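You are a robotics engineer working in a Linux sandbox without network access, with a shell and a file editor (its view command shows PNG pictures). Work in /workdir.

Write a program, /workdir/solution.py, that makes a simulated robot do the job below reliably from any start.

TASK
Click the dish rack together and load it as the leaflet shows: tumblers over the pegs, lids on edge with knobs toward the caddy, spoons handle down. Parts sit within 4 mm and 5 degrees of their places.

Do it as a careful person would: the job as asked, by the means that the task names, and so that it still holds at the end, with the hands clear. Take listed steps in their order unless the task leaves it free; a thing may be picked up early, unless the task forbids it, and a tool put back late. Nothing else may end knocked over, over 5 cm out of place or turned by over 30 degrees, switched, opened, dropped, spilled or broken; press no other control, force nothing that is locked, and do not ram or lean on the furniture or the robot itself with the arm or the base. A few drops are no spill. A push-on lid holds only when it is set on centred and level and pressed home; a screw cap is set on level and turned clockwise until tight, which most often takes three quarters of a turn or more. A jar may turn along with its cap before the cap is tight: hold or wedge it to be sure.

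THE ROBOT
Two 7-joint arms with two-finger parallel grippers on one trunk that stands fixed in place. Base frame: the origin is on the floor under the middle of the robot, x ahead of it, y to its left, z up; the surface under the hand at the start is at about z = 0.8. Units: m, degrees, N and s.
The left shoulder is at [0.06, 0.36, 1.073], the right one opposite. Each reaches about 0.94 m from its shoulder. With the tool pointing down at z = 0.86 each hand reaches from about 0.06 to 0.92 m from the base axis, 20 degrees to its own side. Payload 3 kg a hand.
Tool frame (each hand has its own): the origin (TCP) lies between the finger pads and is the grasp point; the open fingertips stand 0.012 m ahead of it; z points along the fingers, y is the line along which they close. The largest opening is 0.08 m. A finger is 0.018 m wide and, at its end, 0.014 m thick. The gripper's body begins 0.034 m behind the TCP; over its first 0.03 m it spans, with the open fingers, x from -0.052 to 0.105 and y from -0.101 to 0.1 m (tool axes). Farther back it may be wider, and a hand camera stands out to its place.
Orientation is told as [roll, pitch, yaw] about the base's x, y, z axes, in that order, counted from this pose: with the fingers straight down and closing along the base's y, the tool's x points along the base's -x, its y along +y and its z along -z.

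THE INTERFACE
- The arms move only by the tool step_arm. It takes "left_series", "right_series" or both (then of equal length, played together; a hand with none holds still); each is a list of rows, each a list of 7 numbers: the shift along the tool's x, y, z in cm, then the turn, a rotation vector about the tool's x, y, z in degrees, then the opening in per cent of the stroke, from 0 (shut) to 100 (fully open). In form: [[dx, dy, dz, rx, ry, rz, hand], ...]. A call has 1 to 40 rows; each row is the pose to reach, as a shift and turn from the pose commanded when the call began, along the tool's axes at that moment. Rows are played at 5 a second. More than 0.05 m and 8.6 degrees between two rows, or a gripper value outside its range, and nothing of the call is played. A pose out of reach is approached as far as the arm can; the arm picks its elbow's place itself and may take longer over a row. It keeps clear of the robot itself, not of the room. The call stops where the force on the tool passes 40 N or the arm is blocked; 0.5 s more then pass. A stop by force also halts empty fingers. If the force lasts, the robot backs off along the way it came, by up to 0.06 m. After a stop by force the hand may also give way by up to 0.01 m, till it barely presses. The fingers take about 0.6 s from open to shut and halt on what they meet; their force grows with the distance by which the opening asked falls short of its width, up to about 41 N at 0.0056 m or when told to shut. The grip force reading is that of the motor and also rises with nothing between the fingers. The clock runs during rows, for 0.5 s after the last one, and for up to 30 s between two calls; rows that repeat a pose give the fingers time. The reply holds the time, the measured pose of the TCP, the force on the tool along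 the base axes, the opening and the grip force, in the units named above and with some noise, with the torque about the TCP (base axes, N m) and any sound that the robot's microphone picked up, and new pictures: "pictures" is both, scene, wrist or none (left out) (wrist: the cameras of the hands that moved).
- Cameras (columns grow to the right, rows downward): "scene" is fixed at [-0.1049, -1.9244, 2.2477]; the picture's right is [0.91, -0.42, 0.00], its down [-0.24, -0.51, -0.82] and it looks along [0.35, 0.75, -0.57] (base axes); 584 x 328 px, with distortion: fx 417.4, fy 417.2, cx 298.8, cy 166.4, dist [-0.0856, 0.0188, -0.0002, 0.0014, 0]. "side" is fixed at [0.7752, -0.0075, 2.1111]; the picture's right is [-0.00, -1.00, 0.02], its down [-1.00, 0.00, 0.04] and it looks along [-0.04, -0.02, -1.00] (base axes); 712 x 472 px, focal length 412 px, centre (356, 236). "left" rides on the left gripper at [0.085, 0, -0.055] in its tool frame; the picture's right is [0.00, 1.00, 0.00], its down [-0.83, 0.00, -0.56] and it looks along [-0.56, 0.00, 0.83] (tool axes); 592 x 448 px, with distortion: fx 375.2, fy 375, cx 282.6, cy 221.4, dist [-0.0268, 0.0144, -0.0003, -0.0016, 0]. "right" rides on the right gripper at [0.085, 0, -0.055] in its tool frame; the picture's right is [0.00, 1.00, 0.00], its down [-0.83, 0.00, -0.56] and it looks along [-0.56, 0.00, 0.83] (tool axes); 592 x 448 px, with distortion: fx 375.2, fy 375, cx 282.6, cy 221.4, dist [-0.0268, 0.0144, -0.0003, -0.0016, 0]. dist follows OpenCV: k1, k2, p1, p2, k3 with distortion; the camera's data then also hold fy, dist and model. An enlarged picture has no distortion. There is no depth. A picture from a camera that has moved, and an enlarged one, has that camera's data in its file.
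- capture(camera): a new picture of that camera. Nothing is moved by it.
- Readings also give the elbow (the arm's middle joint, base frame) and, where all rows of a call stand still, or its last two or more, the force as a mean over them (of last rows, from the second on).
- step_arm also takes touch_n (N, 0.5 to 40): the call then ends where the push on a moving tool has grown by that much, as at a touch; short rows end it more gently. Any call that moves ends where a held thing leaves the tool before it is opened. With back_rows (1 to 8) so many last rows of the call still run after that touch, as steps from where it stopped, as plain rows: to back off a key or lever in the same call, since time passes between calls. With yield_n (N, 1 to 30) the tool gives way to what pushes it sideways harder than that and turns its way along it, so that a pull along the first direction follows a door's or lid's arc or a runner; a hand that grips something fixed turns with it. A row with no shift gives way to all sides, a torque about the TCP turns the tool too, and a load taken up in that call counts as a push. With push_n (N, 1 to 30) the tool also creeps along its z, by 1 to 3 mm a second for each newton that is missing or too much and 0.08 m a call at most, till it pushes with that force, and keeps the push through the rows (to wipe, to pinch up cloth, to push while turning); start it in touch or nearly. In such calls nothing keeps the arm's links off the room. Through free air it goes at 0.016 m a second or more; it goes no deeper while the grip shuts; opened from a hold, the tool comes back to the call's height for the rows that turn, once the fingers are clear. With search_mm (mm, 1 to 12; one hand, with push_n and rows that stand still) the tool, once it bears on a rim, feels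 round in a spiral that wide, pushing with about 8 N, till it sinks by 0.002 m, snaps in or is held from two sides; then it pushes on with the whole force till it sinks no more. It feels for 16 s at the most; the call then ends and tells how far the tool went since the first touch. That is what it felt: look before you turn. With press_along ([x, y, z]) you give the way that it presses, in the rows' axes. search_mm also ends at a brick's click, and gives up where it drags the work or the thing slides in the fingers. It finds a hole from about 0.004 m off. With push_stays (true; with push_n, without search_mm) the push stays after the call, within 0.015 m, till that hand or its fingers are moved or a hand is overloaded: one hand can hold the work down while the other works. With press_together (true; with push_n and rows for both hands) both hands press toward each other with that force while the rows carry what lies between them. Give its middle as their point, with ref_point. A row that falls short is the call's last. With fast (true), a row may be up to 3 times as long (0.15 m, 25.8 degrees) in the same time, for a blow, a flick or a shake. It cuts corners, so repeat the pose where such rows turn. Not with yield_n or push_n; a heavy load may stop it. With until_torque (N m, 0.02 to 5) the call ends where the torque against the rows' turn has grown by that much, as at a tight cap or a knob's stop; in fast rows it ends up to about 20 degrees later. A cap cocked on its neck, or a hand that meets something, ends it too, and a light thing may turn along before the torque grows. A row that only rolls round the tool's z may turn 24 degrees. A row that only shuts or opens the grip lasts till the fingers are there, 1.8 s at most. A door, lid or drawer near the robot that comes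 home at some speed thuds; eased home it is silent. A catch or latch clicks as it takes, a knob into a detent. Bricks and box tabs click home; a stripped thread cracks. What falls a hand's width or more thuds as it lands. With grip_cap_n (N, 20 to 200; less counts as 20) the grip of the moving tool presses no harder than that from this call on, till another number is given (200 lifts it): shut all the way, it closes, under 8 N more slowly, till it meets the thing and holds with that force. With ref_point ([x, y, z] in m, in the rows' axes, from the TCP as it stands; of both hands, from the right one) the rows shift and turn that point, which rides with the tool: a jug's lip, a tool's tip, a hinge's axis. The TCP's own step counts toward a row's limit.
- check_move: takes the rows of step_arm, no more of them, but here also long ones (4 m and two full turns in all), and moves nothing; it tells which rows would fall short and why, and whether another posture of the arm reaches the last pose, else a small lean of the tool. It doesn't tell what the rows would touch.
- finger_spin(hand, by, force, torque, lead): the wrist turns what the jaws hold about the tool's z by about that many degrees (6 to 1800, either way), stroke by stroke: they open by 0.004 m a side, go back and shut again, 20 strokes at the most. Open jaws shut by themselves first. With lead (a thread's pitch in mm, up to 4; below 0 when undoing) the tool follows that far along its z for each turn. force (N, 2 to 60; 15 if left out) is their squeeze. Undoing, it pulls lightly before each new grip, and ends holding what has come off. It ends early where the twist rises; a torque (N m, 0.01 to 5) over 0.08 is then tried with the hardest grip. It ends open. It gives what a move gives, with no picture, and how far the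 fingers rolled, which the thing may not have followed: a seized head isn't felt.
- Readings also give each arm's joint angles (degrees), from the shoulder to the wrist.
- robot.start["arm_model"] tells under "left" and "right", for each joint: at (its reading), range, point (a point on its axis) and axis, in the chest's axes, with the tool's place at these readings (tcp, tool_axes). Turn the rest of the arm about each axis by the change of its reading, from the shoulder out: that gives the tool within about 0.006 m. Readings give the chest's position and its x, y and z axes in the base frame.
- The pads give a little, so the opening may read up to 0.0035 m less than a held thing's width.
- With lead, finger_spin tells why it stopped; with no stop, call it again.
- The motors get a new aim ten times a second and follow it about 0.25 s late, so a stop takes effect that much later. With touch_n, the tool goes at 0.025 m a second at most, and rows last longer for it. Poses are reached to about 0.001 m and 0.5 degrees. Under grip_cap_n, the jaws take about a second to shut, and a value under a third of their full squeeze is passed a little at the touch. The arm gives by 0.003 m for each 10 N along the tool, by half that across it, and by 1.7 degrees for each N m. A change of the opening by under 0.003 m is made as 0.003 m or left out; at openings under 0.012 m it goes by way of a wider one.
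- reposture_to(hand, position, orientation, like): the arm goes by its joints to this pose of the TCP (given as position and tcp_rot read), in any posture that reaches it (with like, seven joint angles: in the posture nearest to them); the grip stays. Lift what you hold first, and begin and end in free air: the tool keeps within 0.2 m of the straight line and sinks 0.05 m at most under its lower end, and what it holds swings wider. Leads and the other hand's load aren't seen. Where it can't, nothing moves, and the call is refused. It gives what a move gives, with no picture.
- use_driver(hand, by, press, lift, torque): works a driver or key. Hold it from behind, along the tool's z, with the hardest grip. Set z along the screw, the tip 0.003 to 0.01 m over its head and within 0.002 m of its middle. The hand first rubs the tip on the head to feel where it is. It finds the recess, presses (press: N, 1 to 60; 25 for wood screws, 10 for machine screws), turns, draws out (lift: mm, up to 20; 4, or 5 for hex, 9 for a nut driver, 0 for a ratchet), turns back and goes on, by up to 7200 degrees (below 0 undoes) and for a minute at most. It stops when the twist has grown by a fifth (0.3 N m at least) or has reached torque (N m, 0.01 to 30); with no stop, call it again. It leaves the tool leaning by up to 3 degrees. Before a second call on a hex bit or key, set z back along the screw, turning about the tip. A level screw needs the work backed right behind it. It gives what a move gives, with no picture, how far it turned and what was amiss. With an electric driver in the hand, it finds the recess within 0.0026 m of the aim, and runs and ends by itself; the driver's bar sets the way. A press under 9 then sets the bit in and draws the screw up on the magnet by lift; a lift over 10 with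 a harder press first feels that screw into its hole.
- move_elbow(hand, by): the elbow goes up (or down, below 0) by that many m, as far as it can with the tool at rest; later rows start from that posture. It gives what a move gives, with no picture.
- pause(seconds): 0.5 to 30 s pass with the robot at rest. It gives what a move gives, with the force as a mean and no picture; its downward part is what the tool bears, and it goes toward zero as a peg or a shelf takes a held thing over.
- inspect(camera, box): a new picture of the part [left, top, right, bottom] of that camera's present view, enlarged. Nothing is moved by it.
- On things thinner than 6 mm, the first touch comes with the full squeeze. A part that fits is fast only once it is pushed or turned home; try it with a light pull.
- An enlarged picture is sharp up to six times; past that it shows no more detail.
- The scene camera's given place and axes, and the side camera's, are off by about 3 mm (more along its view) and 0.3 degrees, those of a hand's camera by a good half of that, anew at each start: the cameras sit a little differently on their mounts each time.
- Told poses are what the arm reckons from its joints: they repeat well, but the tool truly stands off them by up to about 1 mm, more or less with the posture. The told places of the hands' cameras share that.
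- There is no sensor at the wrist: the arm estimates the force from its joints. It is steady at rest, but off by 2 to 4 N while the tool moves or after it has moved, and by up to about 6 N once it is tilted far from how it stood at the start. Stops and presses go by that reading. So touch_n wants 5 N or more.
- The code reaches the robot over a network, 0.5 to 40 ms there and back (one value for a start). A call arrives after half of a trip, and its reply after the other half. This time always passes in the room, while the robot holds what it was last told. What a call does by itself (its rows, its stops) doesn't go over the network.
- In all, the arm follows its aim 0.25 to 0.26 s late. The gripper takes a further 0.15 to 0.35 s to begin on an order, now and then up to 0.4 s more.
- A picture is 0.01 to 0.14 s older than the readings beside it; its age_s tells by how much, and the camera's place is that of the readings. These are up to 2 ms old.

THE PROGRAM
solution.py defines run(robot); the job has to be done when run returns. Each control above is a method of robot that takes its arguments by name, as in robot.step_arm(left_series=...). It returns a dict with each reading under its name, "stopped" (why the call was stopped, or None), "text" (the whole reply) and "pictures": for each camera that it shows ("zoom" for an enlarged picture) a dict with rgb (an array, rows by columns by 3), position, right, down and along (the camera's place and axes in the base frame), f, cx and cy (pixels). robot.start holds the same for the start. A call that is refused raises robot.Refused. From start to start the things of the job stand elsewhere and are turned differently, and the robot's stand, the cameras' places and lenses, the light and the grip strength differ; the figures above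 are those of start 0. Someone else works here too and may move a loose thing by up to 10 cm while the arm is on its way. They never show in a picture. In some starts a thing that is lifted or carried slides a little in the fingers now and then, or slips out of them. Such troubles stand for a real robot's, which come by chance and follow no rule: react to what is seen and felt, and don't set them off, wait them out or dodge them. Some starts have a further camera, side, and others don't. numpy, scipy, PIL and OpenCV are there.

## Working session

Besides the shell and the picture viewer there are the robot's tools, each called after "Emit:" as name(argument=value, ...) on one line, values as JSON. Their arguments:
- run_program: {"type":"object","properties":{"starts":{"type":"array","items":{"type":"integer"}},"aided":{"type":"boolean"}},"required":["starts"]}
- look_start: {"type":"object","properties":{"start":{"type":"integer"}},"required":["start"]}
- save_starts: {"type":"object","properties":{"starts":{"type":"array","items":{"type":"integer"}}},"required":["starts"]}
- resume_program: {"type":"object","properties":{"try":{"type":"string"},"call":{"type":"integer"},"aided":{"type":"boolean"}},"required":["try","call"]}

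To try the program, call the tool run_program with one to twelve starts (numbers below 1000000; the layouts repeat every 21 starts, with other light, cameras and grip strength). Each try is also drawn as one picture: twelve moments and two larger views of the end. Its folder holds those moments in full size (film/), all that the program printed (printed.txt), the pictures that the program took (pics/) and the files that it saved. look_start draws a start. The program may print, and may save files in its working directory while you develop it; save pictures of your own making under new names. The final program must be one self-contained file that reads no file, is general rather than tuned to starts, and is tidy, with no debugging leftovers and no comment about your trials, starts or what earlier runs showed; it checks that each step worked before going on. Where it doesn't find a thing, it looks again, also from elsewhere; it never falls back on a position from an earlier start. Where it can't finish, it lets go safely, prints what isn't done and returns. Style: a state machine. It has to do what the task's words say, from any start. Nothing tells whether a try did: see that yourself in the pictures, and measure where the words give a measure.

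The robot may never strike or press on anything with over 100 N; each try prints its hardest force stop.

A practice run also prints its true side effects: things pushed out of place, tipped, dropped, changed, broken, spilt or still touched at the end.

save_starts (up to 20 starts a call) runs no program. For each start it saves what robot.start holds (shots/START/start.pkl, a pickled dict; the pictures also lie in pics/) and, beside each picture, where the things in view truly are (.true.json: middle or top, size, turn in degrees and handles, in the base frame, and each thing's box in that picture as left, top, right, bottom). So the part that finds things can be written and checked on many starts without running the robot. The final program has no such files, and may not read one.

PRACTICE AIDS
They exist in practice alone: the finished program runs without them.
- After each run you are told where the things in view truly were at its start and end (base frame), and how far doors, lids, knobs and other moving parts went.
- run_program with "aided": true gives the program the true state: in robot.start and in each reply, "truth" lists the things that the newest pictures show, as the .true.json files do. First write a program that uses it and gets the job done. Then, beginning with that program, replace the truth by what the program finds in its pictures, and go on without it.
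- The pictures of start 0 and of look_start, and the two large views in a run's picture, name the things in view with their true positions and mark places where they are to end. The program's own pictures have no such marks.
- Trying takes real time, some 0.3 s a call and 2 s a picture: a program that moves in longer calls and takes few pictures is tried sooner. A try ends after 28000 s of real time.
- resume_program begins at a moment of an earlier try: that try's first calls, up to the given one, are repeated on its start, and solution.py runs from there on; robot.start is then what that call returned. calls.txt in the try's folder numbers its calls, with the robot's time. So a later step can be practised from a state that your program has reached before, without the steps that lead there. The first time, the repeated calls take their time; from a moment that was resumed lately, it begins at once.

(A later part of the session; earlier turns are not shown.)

Emit:
run_program(starts=[3,5,7,8,9,11,12,13,15,16,17,18], aided=true)

```text
start 3: the program ran to its end; ended at 882 s after 627 calls; force stops 0; side effects: none; picture: runs/028_start3/film.png
truly, at the start (base frame, m): rack base middle [0.797, -0.098, 0.829], turned -163.0 degrees; small tumbler middle [0.467, -0.405, 0.844], turned -91.0 degrees; small tumbler middle [0.464, -0.51, 0.844], turned -91.0 degrees; small tumbler middle [0.461, -0.615, 0.844], turned -91.0 degrees; small tumbler middle [0.562, -0.408, 0.844], turned -91.0 degrees; small tumbler middle [0.559, -0.513, 0.844], turned -91.0 degrees; small tumbler middle [0.556, -0.618, 0.844], turned -91.0 degrees; rack basket middle [0.726, 0.358, 0.837], turned 177.0 degrees; large washed lid middle [0.856, -0.43, 0.823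], turned -91.0 degrees; large washed lid middle [0.851, -0.615, 0.823], turned -91.0 degrees; small washed lid middle [0.686, -0.431, 0.823], turned -91.0 degrees; small washed lid middle [0.682, -0.596, 0.823], turned -91.0 degrees; spoon caddy middle [0.517, 0.431, 0.842], turned -63.0 degrees; red-handled spoon middle [0.5, 0.044, 0.805], turned 92.0 degrees; red-handled spoon middle [0.526, -0.021, 0.805], turned 100.0 degrees; red-handled spoon middle [0.516, -0.099, 0.805], turned 99.0 degrees
truly, at the end (base frame, m): rack base middle [0.759, -0.1, 0.829], turned 180.0 degrees; small tumbler middle [0.808, -0.101, 0.854], turned -1.0 degrees; small tumbler middle [0.712, 0.0, 0.854], turned -108.0 degrees; small tumbler middle [0.713, -0.204, 0.854], turned 14.0 degrees; small tumbler middle [0.808, -0.001, 0.854], turned -136.0 degrees; small tumbler middle [0.808, -0.201, 0.854], turned -16.0 degrees; small tumbler middle [0.712, -0.1, 0.854], turned -78.0 degrees; rack basket middle [0.76, -0.1, 0.979], turned 180.0 degrees; large washed lid middle [0.761, 0.025, 1.04], turned -180.0 degrees; large washed lid middle [0.761, -0.045, 1.04], turned 179.0 degrees; small washed lid middle [0.76, -0.115, 1.023], turned 179.0 degrees; small washed lid middle [0.76, -0.185, 1.023], turned 179.0 degrees; spoon caddy middle [0.761, -0.256, 1.003], turned 180.0 degrees; red-handled spoon middle [0.681, -0.255, 1.045], turned -180.0 degrees; red-handled spoon middle [0.72, -0.255, 1.045], turned -180.0 degrees; red-handled spoon middle [0.761, -0.254, 1.045], turned 180.0 degrees
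survey 1 missing []
#144 tumbler 2 approach: the tumbler is no longer where it was
survey 2 missing []
The rack is clicked together and loaded.
calls 627 sim 881.7 real 1376

start 5: the program ran to its end; ended at 1155 s after 865 calls; force stops 0; side effects: none; picture: runs/028_start5/film.png
truly, at the start (base frame, m): rack base middle [0.813, -0.056, 0.829], turned -79.0 degrees; small tumbler middle [0.463, -0.438, 0.844], turned -87.0 degrees; small tumbler middle [0.468, -0.543, 0.844], turned -87.0 degrees; small tumbler middle [0.473, -0.648, 0.844], turned -87.0 degrees; small tumbler middle [0.557, -0.433, 0.844], turned -87.0 degrees; small tumbler middle [0.563, -0.538, 0.844], turned -87.0 degrees; small tumbler middle [0.568, -0.643, 0.844], turned -87.0 degrees; rack basket middle [0.944, 0.342, 0.837], turned -57.0 degrees; large washed lid middle [0.848, -0.325, 0.822], turned 7.0 degrees; large washed lid middle [0.867, -0.663, 0.823], turned -171.0 degrees; small washed lid middle [0.683, -0.447, 0.823], turned -87.0 degrees; small washed lid middle [0.675, -0.626, 0.823], turned -175.0 degrees; spoon caddy middle [0.494, 0.451, 0.842], turned 52.0 degrees; red-handled spoon middle [0.495, 0.025, 0.805], turned 98.0 degrees; red-handled spoon middle [0.52, -0.048, 0.805], turned 94.0 degrees; red-handled spoon middle [0.507, -0.115, 0.805], turned 88.0 degrees
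truly, at the end (base frame, m): rack base middle [0.759, -0.06, 0.829], turned -176.0 degrees; small tumbler middle [0.8, 0.043, 0.854], turned 171.0 degrees; small tumbler middle [0.814, -0.157, 0.854], turned 23.0 degrees; small tumbler middle [0.711, -0.064, 0.854], turned 37.0 degrees; small tumbler middle [0.623, -0.523, 0.829], turned 48.0 degrees; small tumbler middle [0.807, -0.057, 0.854], turned 7.0 degrees; small tumbler middle [0.705, 0.036, 0.854], turned -54.0 degrees; rack basket middle [0.944, 0.342, 0.837], turned -57.0 degrees; large washed lid middle [0.848, -0.325, 0.822], turned 7.0 degrees; large washed lid middle [0.867, -0.663, 0.823], turned -171.0 degrees; small washed lid middle [0.683, -0.447, 0.823], turned -87.0 degrees; small washed lid middle [0.675, -0.626, 0.823], turned -175.0 degrees; spoon caddy middle [0.494, 0.451, 0.842], turned 52.0 degrees; red-handled spoon middle [0.495, 0.025, 0.805], turned 98.0 degrees; red-handled spoon middle [0.52, -0.048, 0.805], turned 94.0 degrees; red-handled spoon middle [0.507, -0.115, 0.805], turned 88.0 degrees
survey 1 missing []
#130 tumbler 1 grasp: the tumbler has left the hand
survey 2 missing ['tumbler']
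survey 3 missing ['tumbler']
survey 4 missing ['tumbler']
survey 5 missing ['tumbler']
survey 6 missing ['tumbler']
survey 7 missing ['tumbler']
survey 8 missing ['tumbler']
survey 9 missing ['tumbler']
survey 10 missing ['tumbler']
survey 11 missing ['tumbler']
survey 12 missing ['tumbler']
survey 13 missing ['tumbler']
survey 14 missing ['tumbler']
survey 15 missing ['tumbler']
survey 16 missing ['tumbler']
survey 17 missing ['tumbler']
survey 18 missing ['tumbler']
Not done: tumbler 6, basket, lid 1, lid 2, lid 3, lid 4, caddy, spoon 1, spoon 2, spoon 3, spoon 4, spoon 5
calls 862 sim 1154.6 real 1509

start 7: the program ran to its end; ended at 1081 s after 710 calls; force stops 0; side effects: none; picture: runs/028_start7/film.png
truly, at the start (base frame, m): rack base middle [0.881, -0.051, 0.829], turned 87.0 degrees; small tumbler middle [0.469, -0.415, 0.844], turned -88.0 degrees; small tumbler middle [0.473, -0.52, 0.844], turned -88.0 degrees; small tumbler middle [0.477, -0.625, 0.844], turned -88.0 degrees; small tumbler middle [0.564, -0.411, 0.844], turned -88.0 degrees; small tumbler middle [0.568, -0.516, 0.844], turned -88.0 degrees; small tumbler middle [0.572, -0.621, 0.844], turned -88.0 degrees; rack basket middle [0.844, 0.265, 0.837], turned 104.0 degrees; large washed lid middle [0.86, -0.415, 0.823], turned -88.0 degrees; large washed lid middle [0.867, -0.6, 0.823], turned -88.0 degrees; small washed lid middle [0.69, -0.427, 0.823], turned -88.0 degrees; small washed lid middle [0.696, -0.592, 0.823], turned -88.0 degrees; spoon caddy middle [0.506, 0.419, 0.842], turned -63.0 degrees; red-handled spoon middle [0.512, 0.03, 0.805], turned 90.0 degrees; red-handled spoon middle [0.52, -0.027, 0.805], turned 84.0 degrees; red-handled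 spoon middle [0.543, -0.098, 0.805], turned 100.0 degrees
truly, at the end (base frame, m): rack base middle [0.6, 0.156, 0.899], turned 11.0 degrees; small tumbler middle [0.469, -0.415, 0.844], turned -88.0 degrees; small tumbler middle [0.473, -0.52, 0.844], turned -88.0 degrees; small tumbler middle [0.477, -0.625, 0.844], turned -88.0 degrees; small tumbler middle [0.564, -0.411, 0.844], turned -88.0 degrees; small tumbler middle [0.568, -0.516, 0.844], turned -88.0 degrees; small tumbler middle [0.572, -0.621, 0.844], turned -88.0 degrees; rack basket middle [0.844, 0.265, 0.837], turned 104.0 degrees; large washed lid middle [0.86, -0.415, 0.823], turned -88.0 degrees; large washed lid middle [0.867, -0.6, 0.823], turned -88.0 degrees; small washed lid middle [0.69, -0.427, 0.823], turned -88.0 degrees; small washed lid middle [0.696, -0.592, 0.823], turned -88.0 degrees; spoon caddy middle [0.482, 0.47, 0.842], turned -58.0 degrees; red-handled spoon middle [0.512, 0.03, 0.805], turned 90.0 degrees; red-handled spoon middle [0.52, -0.027, 0.805], turned 84.0 degrees; red-handled spoon middle [0.543, -0.098, 0.805], turned 100.0 degrees
survey 1 missing []
#41 base carry: the base has left the hand
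  #42 heard: thud
survey 2 missing ['base', 'caddy', 'panel']
survey 3 missing ['base']
survey 4 missing ['base']
survey 5 missing ['base']
survey 6 missing ['base']
survey 7 missing ['base']
survey 8 missing ['base']
survey 9 missing ['base']
survey 10 missing ['base']
survey 11 missing ['base']
survey 12 missing ['base']
survey 13 missing ['base']
survey 14 missing ['base']
survey 15 missing ['base']
survey 16 missing ['base']
survey 17 missing ['base']
survey 18 missing ['base']
Not done: base, end panel 1, end panel 2, tumbler 1, tumbler 2, tumbler 3, tumbler 4, tumbler 5, tumbler 6, basket, lid 1, lid 2, lid 3, lid 4, caddy, spoon 1, spoon 2, spoon 3, spoon 4, spoon 5
calls 709 sim 1081.1 real 1385

start 8: the program ran to its end; ended at 1108 s after 832 calls; force stops 0; side effects: none; picture: runs/028_start8/film.png
truly, at the start (base frame, m): rack base middle [0.726, -0.098, 0.829], turned -180.0 degrees; small tumbler middle [0.466, -0.378, 0.844], turned -92.0 degrees; small tumbler middle [0.463, -0.483, 0.844], turned -92.0 degrees; small tumbler middle [0.46, -0.588, 0.844], turned -92.0 degrees; small tumbler middle [0.561, -0.38, 0.844], turned -92.0 degrees; small tumbler middle [0.558, -0.485, 0.844], turned -92.0 degrees; small tumbler middle [0.555, -0.59, 0.844], turned -92.0 degrees; rack basket middle [0.814, 0.363, 0.837], turned 162.0 degrees; large washed lid middle [0.855, -0.404, 0.823], turned -92.0 degrees; large washed lid middle [0.85, -0.589, 0.823], turned -92.0 degrees; small washed lid middle [0.697, -0.37, 0.823], turned -7.0 degrees; small washed lid middle [0.68, -0.569, 0.823], turned -92.0 degrees; spoon caddy middle [0.565, 0.466, 0.842], turned -66.0 degrees; red-handled spoon middle [0.509, 0.036, 0.805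], turned 82.0 degrees; red-handled spoon middle [0.509, -0.032, 0.805], turned 94.0 degrees; red-handled spoon middle [0.504, -0.105, 0.805], turned 93.0 degrees
truly, at the end (base frame, m): rack base middle [0.761, -0.089, 0.829], turned -180.0 degrees; small tumbler middle [0.809, -0.089, 0.854], turned 13.0 degrees; small tumbler middle [0.81, -0.189, 0.854], turned -1.0 degrees; small tumbler middle [0.713, -0.09, 0.854], turned 14.0 degrees; small tumbler middle [0.808, 0.012, 0.854], turned -166.0 degrees; small tumbler middle [0.631, -0.478, 0.829], turned -81.0 degrees; small tumbler middle [0.712, 0.01, 0.854], turned -59.0 degrees; rack basket middle [0.814, 0.363, 0.837], turned 162.0 degrees; large washed lid middle [0.855, -0.404, 0.823], turned -92.0 degrees; large washed lid middle [0.85, -0.589, 0.823], turned -92.0 degrees; small washed lid middle [0.697, -0.37, 0.823], turned -7.0 degrees; small washed lid middle [0.68, -0.569, 0.823], turned -92.0 degrees; spoon caddy middle [0.565, 0.466, 0.842], turned -66.0 degrees; red-handled spoon middle [0.509, 0.036, 0.805], turned 82.0 degrees; red-handled spoon middle [0.509, -0.032, 0.805], turned 94.0 degrees; red-handled spoon middle [0.504, -0.105, 0.805], turned 93.0 degrees
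survey 1 missing []
#175 tumbler 3 grasp: the tumbler has left the hand
survey 2 missing ['tumbler']
survey 3 missing ['tumbler']
survey 4 missing ['tumbler']
survey 5 missing ['tumbler']
survey 6 missing ['tumbler']
survey 7 missing ['tumbler']
survey 8 missing ['tumbler']
survey 9 missing ['tumbler']
survey 10 missing ['tumbler']
survey 11 missing ['tumbler']
survey 12 missing ['tumbler']
survey 13 missing ['tumbler']
survey 14 missing ['tumbler']
survey 15 missing ['tumbler']
survey 16 missing ['tumbler']
survey 17 missing ['tumbler']
survey 18 missing ['tumbler']
Not done: tumbler 6, basket, lid 1, lid 2, lid 3, lid 4, caddy, spoon 1, spoon 2, spoon 3, spoon 4, spoon 5
calls 831 sim 1107.9 real 1489

start 9: the program ran to its end; ended at 814 s after 588 calls; force stops 0; side effects: none; picture: runs/028_start9/film.png
truly, at the start (base frame, m): rack base middle [0.801, -0.079, 0.829], turned 174.0 degrees; small tumbler middle [0.472, -0.402, 0.844], turned -88.0 degrees; small tumbler middle [0.474, -0.507, 0.844], turned -88.0 degrees; small tumbler middle [0.477, -0.612, 0.844], turned -88.0 degrees; small tumbler middle [0.567, -0.4, 0.844], turned -88.0 degrees; small tumbler middle [0.569, -0.505, 0.844], turned -88.0 degrees; small tumbler middle [0.572, -0.61, 0.844], turned -88.0 degrees; rack basket middle [0.89, 0.345, 0.837], turned -179.0 degrees; large washed lid middle [0.862, -0.407, 0.823], turned -88.0 degrees; large washed lid middle [0.869, -0.666, 0.823], turned -179.0 degrees; small washed lid middle [0.692, -0.381, 0.823], turned -178.0 degrees; small washed lid middle [0.696, -0.581, 0.823], turned -88.0 degrees; spoon caddy middle [0.593, 0.481, 0.842], turned -138.0 degrees; red-handled spoon middle [0.562, 0.023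, 0.805], turned 82.0 degrees; red-handled spoon middle [0.52, -0.039, 0.805], turned 88.0 degrees; red-handled spoon middle [0.491, -0.099, 0.805], turned 86.0 degrees
truly, at the end (base frame, m): rack base middle [0.771, -0.091, 0.829], turned 176.0 degrees; small tumbler middle [0.82, -0.094, 0.854], turned 27.0 degrees; small tumbler middle [0.731, 0.012, 0.854], turned -137.0 degrees; small tumbler middle [0.717, -0.19, 0.854], turned 27.0 degrees; small tumbler middle [0.826, 0.005, 0.854], turned -168.0 degrees; small tumbler middle [0.813, -0.195, 0.854], turned -18.0 degrees; small tumbler middle [0.723, -0.088, 0.854], turned -77.0 degrees; rack basket middle [0.772, -0.09, 0.979], turned 176.0 degrees; large washed lid middle [0.781, 0.033, 1.04], turned 176.0 degrees; large washed lid middle [0.776, -0.036, 1.04], turned 177.0 degrees; small washed lid middle [0.771, -0.105, 1.023], turned -4.0 degrees; small washed lid middle [0.766, -0.175, 1.023], turned 174.0 degrees; spoon caddy middle [0.76, -0.246, 1.003], turned 176.0 degrees; red-handled spoon middle [0.68, -0.24, 1.045], turned 176.0 degrees; red-handled spoon middle [0.719, -0.242, 1.045], turned 176.0 degrees; red-handled spoon middle [0.76, -0.245, 1.045], turned 176.0 degrees
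survey 1 missing []
The rack is clicked together and loaded.
calls 588 sim 814.5 real 1294

start 11: the program ran to its end; ended at 847 s after 606 calls; force stops 0; side effects: none; picture: runs/028_start11/film.png
truly, at the start (base frame, m): rack base middle [0.785, -0.135, 0.829], turned -172.0 degrees; small tumbler middle [0.47, -0.467, 0.844], turned -88.0 degrees; small tumbler middle [0.473, -0.572, 0.844], turned -88.0 degrees; small tumbler middle [0.477, -0.677, 0.844], turned -88.0 degrees; small tumbler middle [0.565, -0.464, 0.844], turned -88.0 degrees; small tumbler middle [0.568, -0.569, 0.844], turned -88.0 degrees; small tumbler middle [0.572, -0.674, 0.844], turned -88.0 degrees; rack basket middle [0.899, 0.313, 0.837], turned -84.0 degrees; large washed lid middle [0.86, -0.469, 0.823], turned -88.0 degrees; large washed lid middle [0.866, -0.654, 0.823], turned -88.0 degrees; small washed lid middle [0.687, -0.45, 0.823], turned 70.0 degrees; small washed lid middle [0.689, -0.623, 0.823], turned -102.0 degrees; spoon caddy middle [0.576, 0.383, 0.842], turned -151.0 degrees; red-handled spoon middle [0.525, -0.017, 0.805], turned 101.0 degrees; red-handled spoon middle [0.485, -0.098, 0.805], turned 87.0 degrees; red-handled spoon middle [0.533, -0.154, 0.805], turned 89.0 degrees
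truly, at the end (base frame, m): rack base middle [0.76, -0.1, 0.829], turned 180.0 degrees; small tumbler middle [0.808, -0.1, 0.854], turned 16.0 degrees; small tumbler middle [0.713, 0.0, 0.854], turned -74.0 degrees; small tumbler middle [0.712, -0.202, 0.854], turned 16.0 degrees; small tumbler middle [0.808, 0.001, 0.854], turned -164.0 degrees; small tumbler middle [0.808, -0.199, 0.854], turned -14.0 degrees; small tumbler middle [0.712, -0.1, 0.854], turned -59.0 degrees; rack basket middle [0.76, -0.1, 0.979], turned -180.0 degrees; large washed lid middle [0.76, 0.023, 1.04], turned 180.0 degrees; large washed lid middle [0.76, -0.046, 1.04], turned 180.0 degrees; small washed lid middle [0.76, -0.115, 1.023], turned -1.0 degrees; small washed lid middle [0.76, -0.186, 1.023], turned 176.0 degrees; spoon caddy middle [0.759, -0.256, 1.003], turned 180.0 degrees; red-handled spoon middle [0.68, -0.255, 1.045], turned -179.0 degrees; red-handled spoon middle [0.719, -0.255, 1.045], turned -180.0 degrees; red-handled spoon middle [0.841, -0.256, 1.045], turned -180.0 degrees
survey 1 missing []
#194 tumbler 4 approach: the tumbler is no longer where it was
survey 2 missing []
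The rack is clicked together and loaded.
calls 606 sim 847.2 real 1323

start 12: the program ran to its end; ended at 805 s after 589 calls; force stops 0; side effects: none; picture: runs/028_start12/film.png
truly, at the start (base frame, m): rack base middle [0.738, -0.05, 0.829], turned 180.0 degrees; small tumbler middle [0.47, -0.35, 0.844], turned -88.0 degrees; small tumbler middle [0.473, -0.455, 0.844], turned -88.0 degrees; small tumbler middle [0.476, -0.56, 0.844], turned -88.0 degrees; small tumbler middle [0.565, -0.347, 0.844], turned -88.0 degrees; small tumbler middle [0.568, -0.452, 0.844], turned -88.0 degrees; small tumbler middle [0.571, -0.557, 0.844], turned -88.0 degrees; rack basket middle [0.907, 0.381, 0.837], turned -170.0 degrees; large washed lid middle [0.861, -0.354, 0.823], turned -88.0 degrees; large washed lid middle [0.866, -0.539, 0.823], turned -88.0 degrees; small washed lid middle [0.691, -0.364, 0.823], turned -88.0 degrees; small washed lid middle [0.699, -0.605, 0.823], turned 93.0 degrees; spoon caddy middle [0.55, 0.454, 0.842], turned -19.0 degrees; red-handled spoon middle [0.519, 0.115, 0.805], turned 99.0 degrees; red-handled spoon middle [0.52, 0.026, 0.805], turned 84.0 degrees; red-handled spoon middle [0.496, -0.057, 0.805], turned 92.0 degrees
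truly, at the end (base frame, m): rack base middle [0.76, -0.049, 0.829], turned -179.0 degrees; small tumbler middle [0.809, -0.048, 0.854], turned -59.0 degrees; small tumbler middle [0.711, 0.051, 0.854], turned -133.0 degrees; small tumbler middle [0.714, -0.151, 0.854], turned 16.0 degrees; small tumbler middle [0.807, 0.052, 0.854], turned -164.0 degrees; small tumbler middle [0.809, -0.148, 0.854], turned -13.0 degrees; small tumbler middle [0.712, -0.049, 0.854], turned 2.0 degrees; rack basket middle [0.76, -0.048, 0.979], turned -179.0 degrees; large washed lid middle [0.758, 0.076, 1.04], turned -179.0 degrees; large washed lid middle [0.76, 0.006, 1.04], turned 180.0 degrees; small washed lid middle [0.76, -0.064, 1.023], turned 180.0 degrees; small washed lid middle [0.761, -0.133, 1.023], turned -3.0 degrees; spoon caddy middle [0.763, -0.205, 1.003], turned -179.0 degrees; red-handled spoon middle [0.683, -0.204, 1.045], turned -178.0 degrees; red-handled spoon middle [0.721, -0.203, 1.045], turned -179.0 degrees; red-handled spoon middle [0.762, -0.203, 1.045], turned -179.0 degrees
survey 1 missing []
#140 tumbler 2 l7/2 [2.3 -1.3 1.4] 5.3 REJECTED
The rack is clicked together and loaded.
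calls 588 sim 805.2 real 1285

start 13: the program ran to its end; ended at 801 s after 570 calls; force stops 0; side effects: none; picture: runs/028_start13/film.png
truly, at the start (base frame, m): rack base middle [0.756, -0.013, 0.829], turned 6.0 degrees; small tumbler middle [0.453, -0.325, 0.844], turned -88.0 degrees; small tumbler middle [0.456, -0.43, 0.844], turned -88.0 degrees; small tumbler middle [0.459, -0.535, 0.844], turned -88.0 degrees; small tumbler middle [0.548, -0.322, 0.844], turned -88.0 degrees; small tumbler middle [0.551, -0.427, 0.844], turned -88.0 degrees; small tumbler middle [0.554, -0.532, 0.844], turned -88.0 degrees; rack basket middle [0.924, 0.425, 0.837], turned -44.0 degrees; large washed lid middle [0.843, -0.327, 0.823], turned -88.0 degrees; large washed lid middle [0.868, -0.585, 0.823], turned 180.0 degrees; small washed lid middle [0.673, -0.338, 0.823], turned -88.0 degrees; small washed lid middle [0.679, -0.503, 0.823], turned -88.0 degrees; spoon caddy middle [0.424, 0.364, 0.842], turned 93.0 degrees; red-handled spoon middle [0.522, 0.148, 0.805], turned 90.0 degrees; red-handled spoon middle [0.505, 0.091, 0.805], turned 83.0 degrees; red-handled spoon middle [0.495, 0.024, 0.805], turned 94.0 degrees
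truly, at the end (base frame, m): rack base middle [0.759, -0.028, 0.829], turned 0.0 degrees; small tumbler middle [0.807, -0.028, 0.854], turned -58.0 degrees; small tumbler middle [0.711, 0.072, 0.854], turned -134.0 degrees; small tumbler middle [0.712, -0.128, 0.854], turned 16.0 degrees; small tumbler middle [0.807, 0.073, 0.854], turned -164.0 degrees; small tumbler middle [0.806, -0.127, 0.854], turned -14.0 degrees; small tumbler middle [0.711, -0.028, 0.854], turned 1.0 degrees; rack basket middle [0.759, -0.027, 0.979], turned -180.0 degrees; large washed lid middle [0.759, 0.097, 1.04], turned -180.0 degrees; large washed lid middle [0.759, 0.027, 1.04], turned -178.0 degrees; small washed lid middle [0.759, -0.042, 1.023], turned 179.0 degrees; small washed lid middle [0.759, -0.112, 1.023], turned 179.0 degrees; spoon caddy middle [0.759, -0.183, 1.003], turned 0.0 degrees; red-handled spoon middle [0.679, -0.181, 1.045], turned -179.0 degrees; red-handled spoon middle [0.719, -0.182, 1.045], turned -180.0 degrees; red-handled spoon middle [0.759, -0.182, 1.045], turned -180.0 degrees
survey 1 missing []
The rack is clicked together and loaded.
calls 570 sim 800.7 real 1273

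start 15: the program ran to its end; ended at 960 s after 671 calls; force stops 0; side effects: none; picture: runs/028_start15/film.png
truly, at the start (base frame, m): rack base middle [0.775, -0.187, 0.829], turned -3.0 degrees; small tumbler middle [0.456, -0.512, 0.844], turned -87.0 degrees; small tumbler middle [0.461, -0.617, 0.844], turned -87.0 degrees; small tumbler middle [0.467, -0.722, 0.844], turned -87.0 degrees; small tumbler middle [0.551, -0.507, 0.844], turned -87.0 degrees; small tumbler middle [0.556, -0.612, 0.844], turned -87.0 degrees; small tumbler middle [0.562, -0.716, 0.844], turned -87.0 degrees; rack basket middle [0.839, 0.212, 0.837], turned 66.0 degrees; large washed lid middle [0.846, -0.506, 0.823], turned -87.0 degrees; large washed lid middle [0.856, -0.69, 0.823], turned -87.0 degrees; small washed lid middle [0.676, -0.52, 0.823], turned -87.0 degrees; small washed lid middle [0.685, -0.759, 0.823], turned 116.0 degrees; spoon caddy middle [0.517, 0.322, 0.842], turned -88.0 degrees; red-handled spoon middle [0.497, -0.079, 0.805], turned 83.0 degrees; red-handled spoon middle [0.508, -0.149, 0.805], turned 87.0 degrees; red-handled spoon middle [0.512, -0.2, 0.805], turned 90.0 degrees
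truly, at the end (base frame, m): rack base middle [0.76, -0.139, 0.829], turned 0.0 degrees; small tumbler middle [0.808, -0.139, 0.854], turned -101.0 degrees; small tumbler middle [0.711, -0.039, 0.854], turned -73.0 degrees; small tumbler middle [0.712, -0.239, 0.854], turned -118.0 degrees; small tumbler middle [0.808, -0.038, 0.854], turned -148.0 degrees; small tumbler middle [0.808, -0.239, 0.854], turned -13.0 degrees; small tumbler middle [0.713, -0.139, 0.854], turned -58.0 degrees; rack basket middle [0.76, -0.138, 0.979], turned 180.0 degrees; large washed lid middle [0.761, -0.015, 1.04], turned 179.0 degrees; large washed lid middle [0.76, -0.084, 1.04], turned 179.0 degrees; small washed lid middle [0.76, -0.154, 1.023], turned 175.0 degrees; small washed lid middle [0.76, -0.224, 1.023], turned -175.0 degrees; spoon caddy middle [0.761, -0.295, 1.003], turned 180.0 degrees; red-handled spoon middle [0.68, -0.294, 1.045], turned -180.0 degrees; red-handled spoon middle [0.719, -0.294, 1.045], turned -179.0 degrees; red-handled spoon middle [0.839, -0.294, 1.045], turned 171.0 degrees
survey 1 missing []
#142 tumbler 2 approach: the tumbler is no longer where it was
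survey 2 missing []
#186 tumbler 2 grasp: the tumbler has left the hand
survey 3 missing []
The rack is clicked together and loaded.
calls 671 sim 959.6 real 1460

start 16: the program ran to its end; ended at 1050 s after 723 calls; force stops 0; side effects: none; picture: runs/028_start16/film.png
truly, at the start (base frame, m): rack base middle [0.757, -0.117, 0.829], turned -177.0 degrees; small tumbler middle [0.461, -0.404, 0.844], turned -90.0 degrees; small tumbler middle [0.462, -0.509, 0.844], turned -90.0 degrees; small tumbler middle [0.463, -0.614, 0.844], turned -90.0 degrees; small tumbler middle [0.556, -0.404, 0.844], turned -90.0 degrees; small tumbler middle [0.557, -0.509, 0.844], turned -90.0 degrees; small tumbler middle [0.558, -0.614, 0.844], turned -90.0 degrees; rack basket middle [0.906, 0.289, 0.837], turned -4.0 degrees; large washed lid middle [0.852, -0.416, 0.823], turned -90.0 degrees; large washed lid middle [0.853, -0.601, 0.823], turned -90.0 degrees; small washed lid middle [0.682, -0.423, 0.823], turned -90.0 degrees; small washed lid middle [0.683, -0.588, 0.823], turned -90.0 degrees; spoon caddy middle [0.667, 0.406, 0.842], turned -75.0 degrees; red-handled spoon middle [0.492, 0.055, 0.805], turned 88.0 degrees; red-handled spoon middle [0.483, -0.016, 0.805], turned 90.0 degrees; red-handled spoon middle [0.536, -0.071, 0.805], turned 85.0 degrees
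truly, at the end (base frame, m): rack base middle [0.761, -0.109, 0.829], turned 180.0 degrees; small tumbler middle [0.809, -0.109, 0.854], turned 15.0 degrees; small tumbler middle [0.713, -0.01, 0.854], turned -104.0 degrees; small tumbler middle [0.714, -0.214, 0.854], turned 15.0 degrees; small tumbler middle [0.81, -0.01, 0.854], turned -150.0 degrees; small tumbler middle [0.809, -0.209, 0.854], turned -15.0 degrees; small tumbler middle [0.713, -0.11, 0.854], turned -75.0 degrees; rack basket middle [0.76, -0.108, 0.979], turned 180.0 degrees; large washed lid middle [0.761, 0.016, 1.04], turned -180.0 degrees; large washed lid middle [0.761, -0.054, 1.04], turned 179.0 degrees; small washed lid middle [0.761, -0.123, 1.023], turned 179.0 degrees; small washed lid middle [0.76, -0.193, 1.023], turned 177.0 degrees; spoon caddy middle [0.76, -0.265, 1.003], turned -180.0 degrees; red-handled spoon middle [0.679, -0.265, 1.045], turned 180.0 degrees; red-handled spoon middle [0.719, -0.264, 1.045], turned 180.0 degrees; red-handled spoon middle [0.757, -0.264, 1.045], turned -180.0 degrees
survey 1 missing []
#171 tumbler 3 grasp: the tumbler has left the hand
survey 2 missing []
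#349 basket align: the rack is no longer where it was
survey 3 missing []
The rack is clicked together and loaded.
calls 722 sim 1049.9 real 1556

start 17: the program ran to its end; ended at 872 s after 621 calls; force stops 1, the hardest at 40 N; side effects: none; picture: runs/028_start17/film.png
truly, at the start (base frame, m): rack base middle [0.731, -0.092, 0.829], turned 178.0 degrees; small tumbler middle [0.47, -0.387, 0.844], turned -93.0 degrees; small tumbler middle [0.465, -0.492, 0.844], turned -93.0 degrees; small tumbler middle [0.46, -0.597, 0.844], turned -93.0 degrees; small tumbler middle [0.564, -0.392, 0.844], turned -93.0 degrees; small tumbler middle [0.56, -0.497, 0.844], turned -93.0 degrees; small tumbler middle [0.555, -0.601, 0.844], turned -93.0 degrees; rack basket middle [0.869, 0.246, 0.837], turned -96.0 degrees; large washed lid middle [0.858, -0.42, 0.823], turned -93.0 degrees; large washed lid middle [0.85, -0.605, 0.823], turned -93.0 degrees; small washed lid middle [0.688, -0.417, 0.823], turned -93.0 degrees; small washed lid middle [0.681, -0.582, 0.823], turned -93.0 degrees; spoon caddy middle [0.561, 0.446, 0.842], turned -138.0 degrees; red-handled spoon middle [0.49, 0.03, 0.805], turned 78.0 degrees; red-handled spoon middle [0.511, -0.048, 0.805], turned 90.0 degrees; red-handled spoon middle [0.501, -0.104, 0.805], turned 85.0 degrees
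truly, at the end (base frame, m): rack base middle [0.76, -0.088, 0.829], turned -180.0 degrees; small tumbler middle [0.808, -0.087, 0.854], turned 12.0 degrees; small tumbler middle [0.711, 0.012, 0.854], turned -137.0 degrees; small tumbler middle [0.714, -0.193, 0.854], turned 13.0 degrees; small tumbler middle [0.807, 0.013, 0.854], turned -153.0 degrees; small tumbler middle [0.808, -0.188, 0.854], turned -17.0 degrees; small tumbler middle [0.712, -0.087, 0.854], turned -77.0 degrees; rack basket middle [0.761, -0.087, 0.979], turned -180.0 degrees; large washed lid middle [0.761, 0.037, 1.04], turned -180.0 degrees; large washed lid middle [0.76, -0.033, 1.04], turned 180.0 degrees; small washed lid middle [0.761, -0.104, 1.02], turned 172.0 degrees; small washed lid middle [0.761, -0.172, 1.023], turned 178.0 degrees; spoon caddy middle [0.762, -0.243, 1.003], turned -180.0 degrees; red-handled spoon middle [0.682, -0.243, 1.045], turned -180.0 degrees; red-handled spoon middle [0.72, -0.235, 1.045], turned -180.0 degrees; red-handled spoon middle [0.761, -0.242, 1.045], turned -180.0 degrees
survey 1 missing []
#524 spoon 4 approach: the spoon is no longer where it was
survey 2 missing []
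The rack is clicked together and loaded.
calls 620 sim 872.0 real 1337

start 18: the program ran to its end; ended at 881 s after 639 calls; force stops 0; side effects: none; picture: runs/028_start18/film.png
truly, at the start (base frame, m): rack base middle [0.803, -0.114, 0.829], turned 6.0 degrees; small tumbler middle [0.464, -0.414, 0.844], turned -89.0 degrees; small tumbler middle [0.466, -0.519, 0.844], turned -89.0 degrees; small tumbler middle [0.468, -0.624, 0.844], turned -89.0 degrees; small tumbler middle [0.559, -0.412, 0.844], turned -89.0 degrees; small tumbler middle [0.561, -0.517, 0.844], turned -89.0 degrees; small tumbler middle [0.563, -0.622, 0.844], turned -89.0 degrees; rack basket middle [0.888, 0.323, 0.837], turned 28.0 degrees; large washed lid middle [0.854, -0.421, 0.823], turned -89.0 degrees; large washed lid middle [0.865, -0.691, 0.823], turned -168.0 degrees; small washed lid middle [0.684, -0.43, 0.823], turned -89.0 degrees; small washed lid middle [0.692, -0.628, 0.823], turned 4.0 degrees; spoon caddy middle [0.534, 0.403, 0.842], turned -12.0 degrees; red-handled spoon middle [0.516, 0.027, 0.805], turned 80.0 degrees; red-handled spoon middle [0.564, -0.043, 0.805], turned 91.0 degrees; red-handled spoon middle [0.522, -0.108, 0.805], turned 88.0 degrees
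truly, at the end (base frame, m): rack base middle [0.771, -0.11, 0.829], turned 0.0 degrees; small tumbler middle [0.82, -0.11, 0.854], turned 17.0 degrees; small tumbler middle [0.723, -0.01, 0.854], turned -105.0 degrees; small tumbler middle [0.725, -0.211, 0.854], turned 15.0 degrees; small tumbler middle [0.819, -0.009, 0.854], turned -164.0 degrees; small tumbler middle [0.82, -0.21, 0.854], turned -14.0 degrees; small tumbler middle [0.724, -0.11, 0.854], turned -74.0 degrees; rack basket middle [0.772, -0.109, 0.979], turned 180.0 degrees; large washed lid middle [0.772, 0.015, 1.04], turned -180.0 degrees; large washed lid middle [0.772, -0.055, 1.04], turned -179.0 degrees; small washed lid middle [0.772, -0.124, 1.023], turned 179.0 degrees; small washed lid middle [0.772, -0.195, 1.023], turned 0.0 degrees; spoon caddy middle [0.771, -0.265, 1.003], turned 0.0 degrees; red-handled spoon middle [0.692, -0.265, 1.045], turned 180.0 degrees; red-handled spoon middle [0.732, -0.265, 1.045], turned -180.0 degrees; red-handled spoon middle [0.771, -0.257, 1.045], turned 180.0 degrees
survey 1 missing ['tumbler']
survey 2 missing []
The rack is clicked together and loaded.
calls 639 sim 881.3 real 1372
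```

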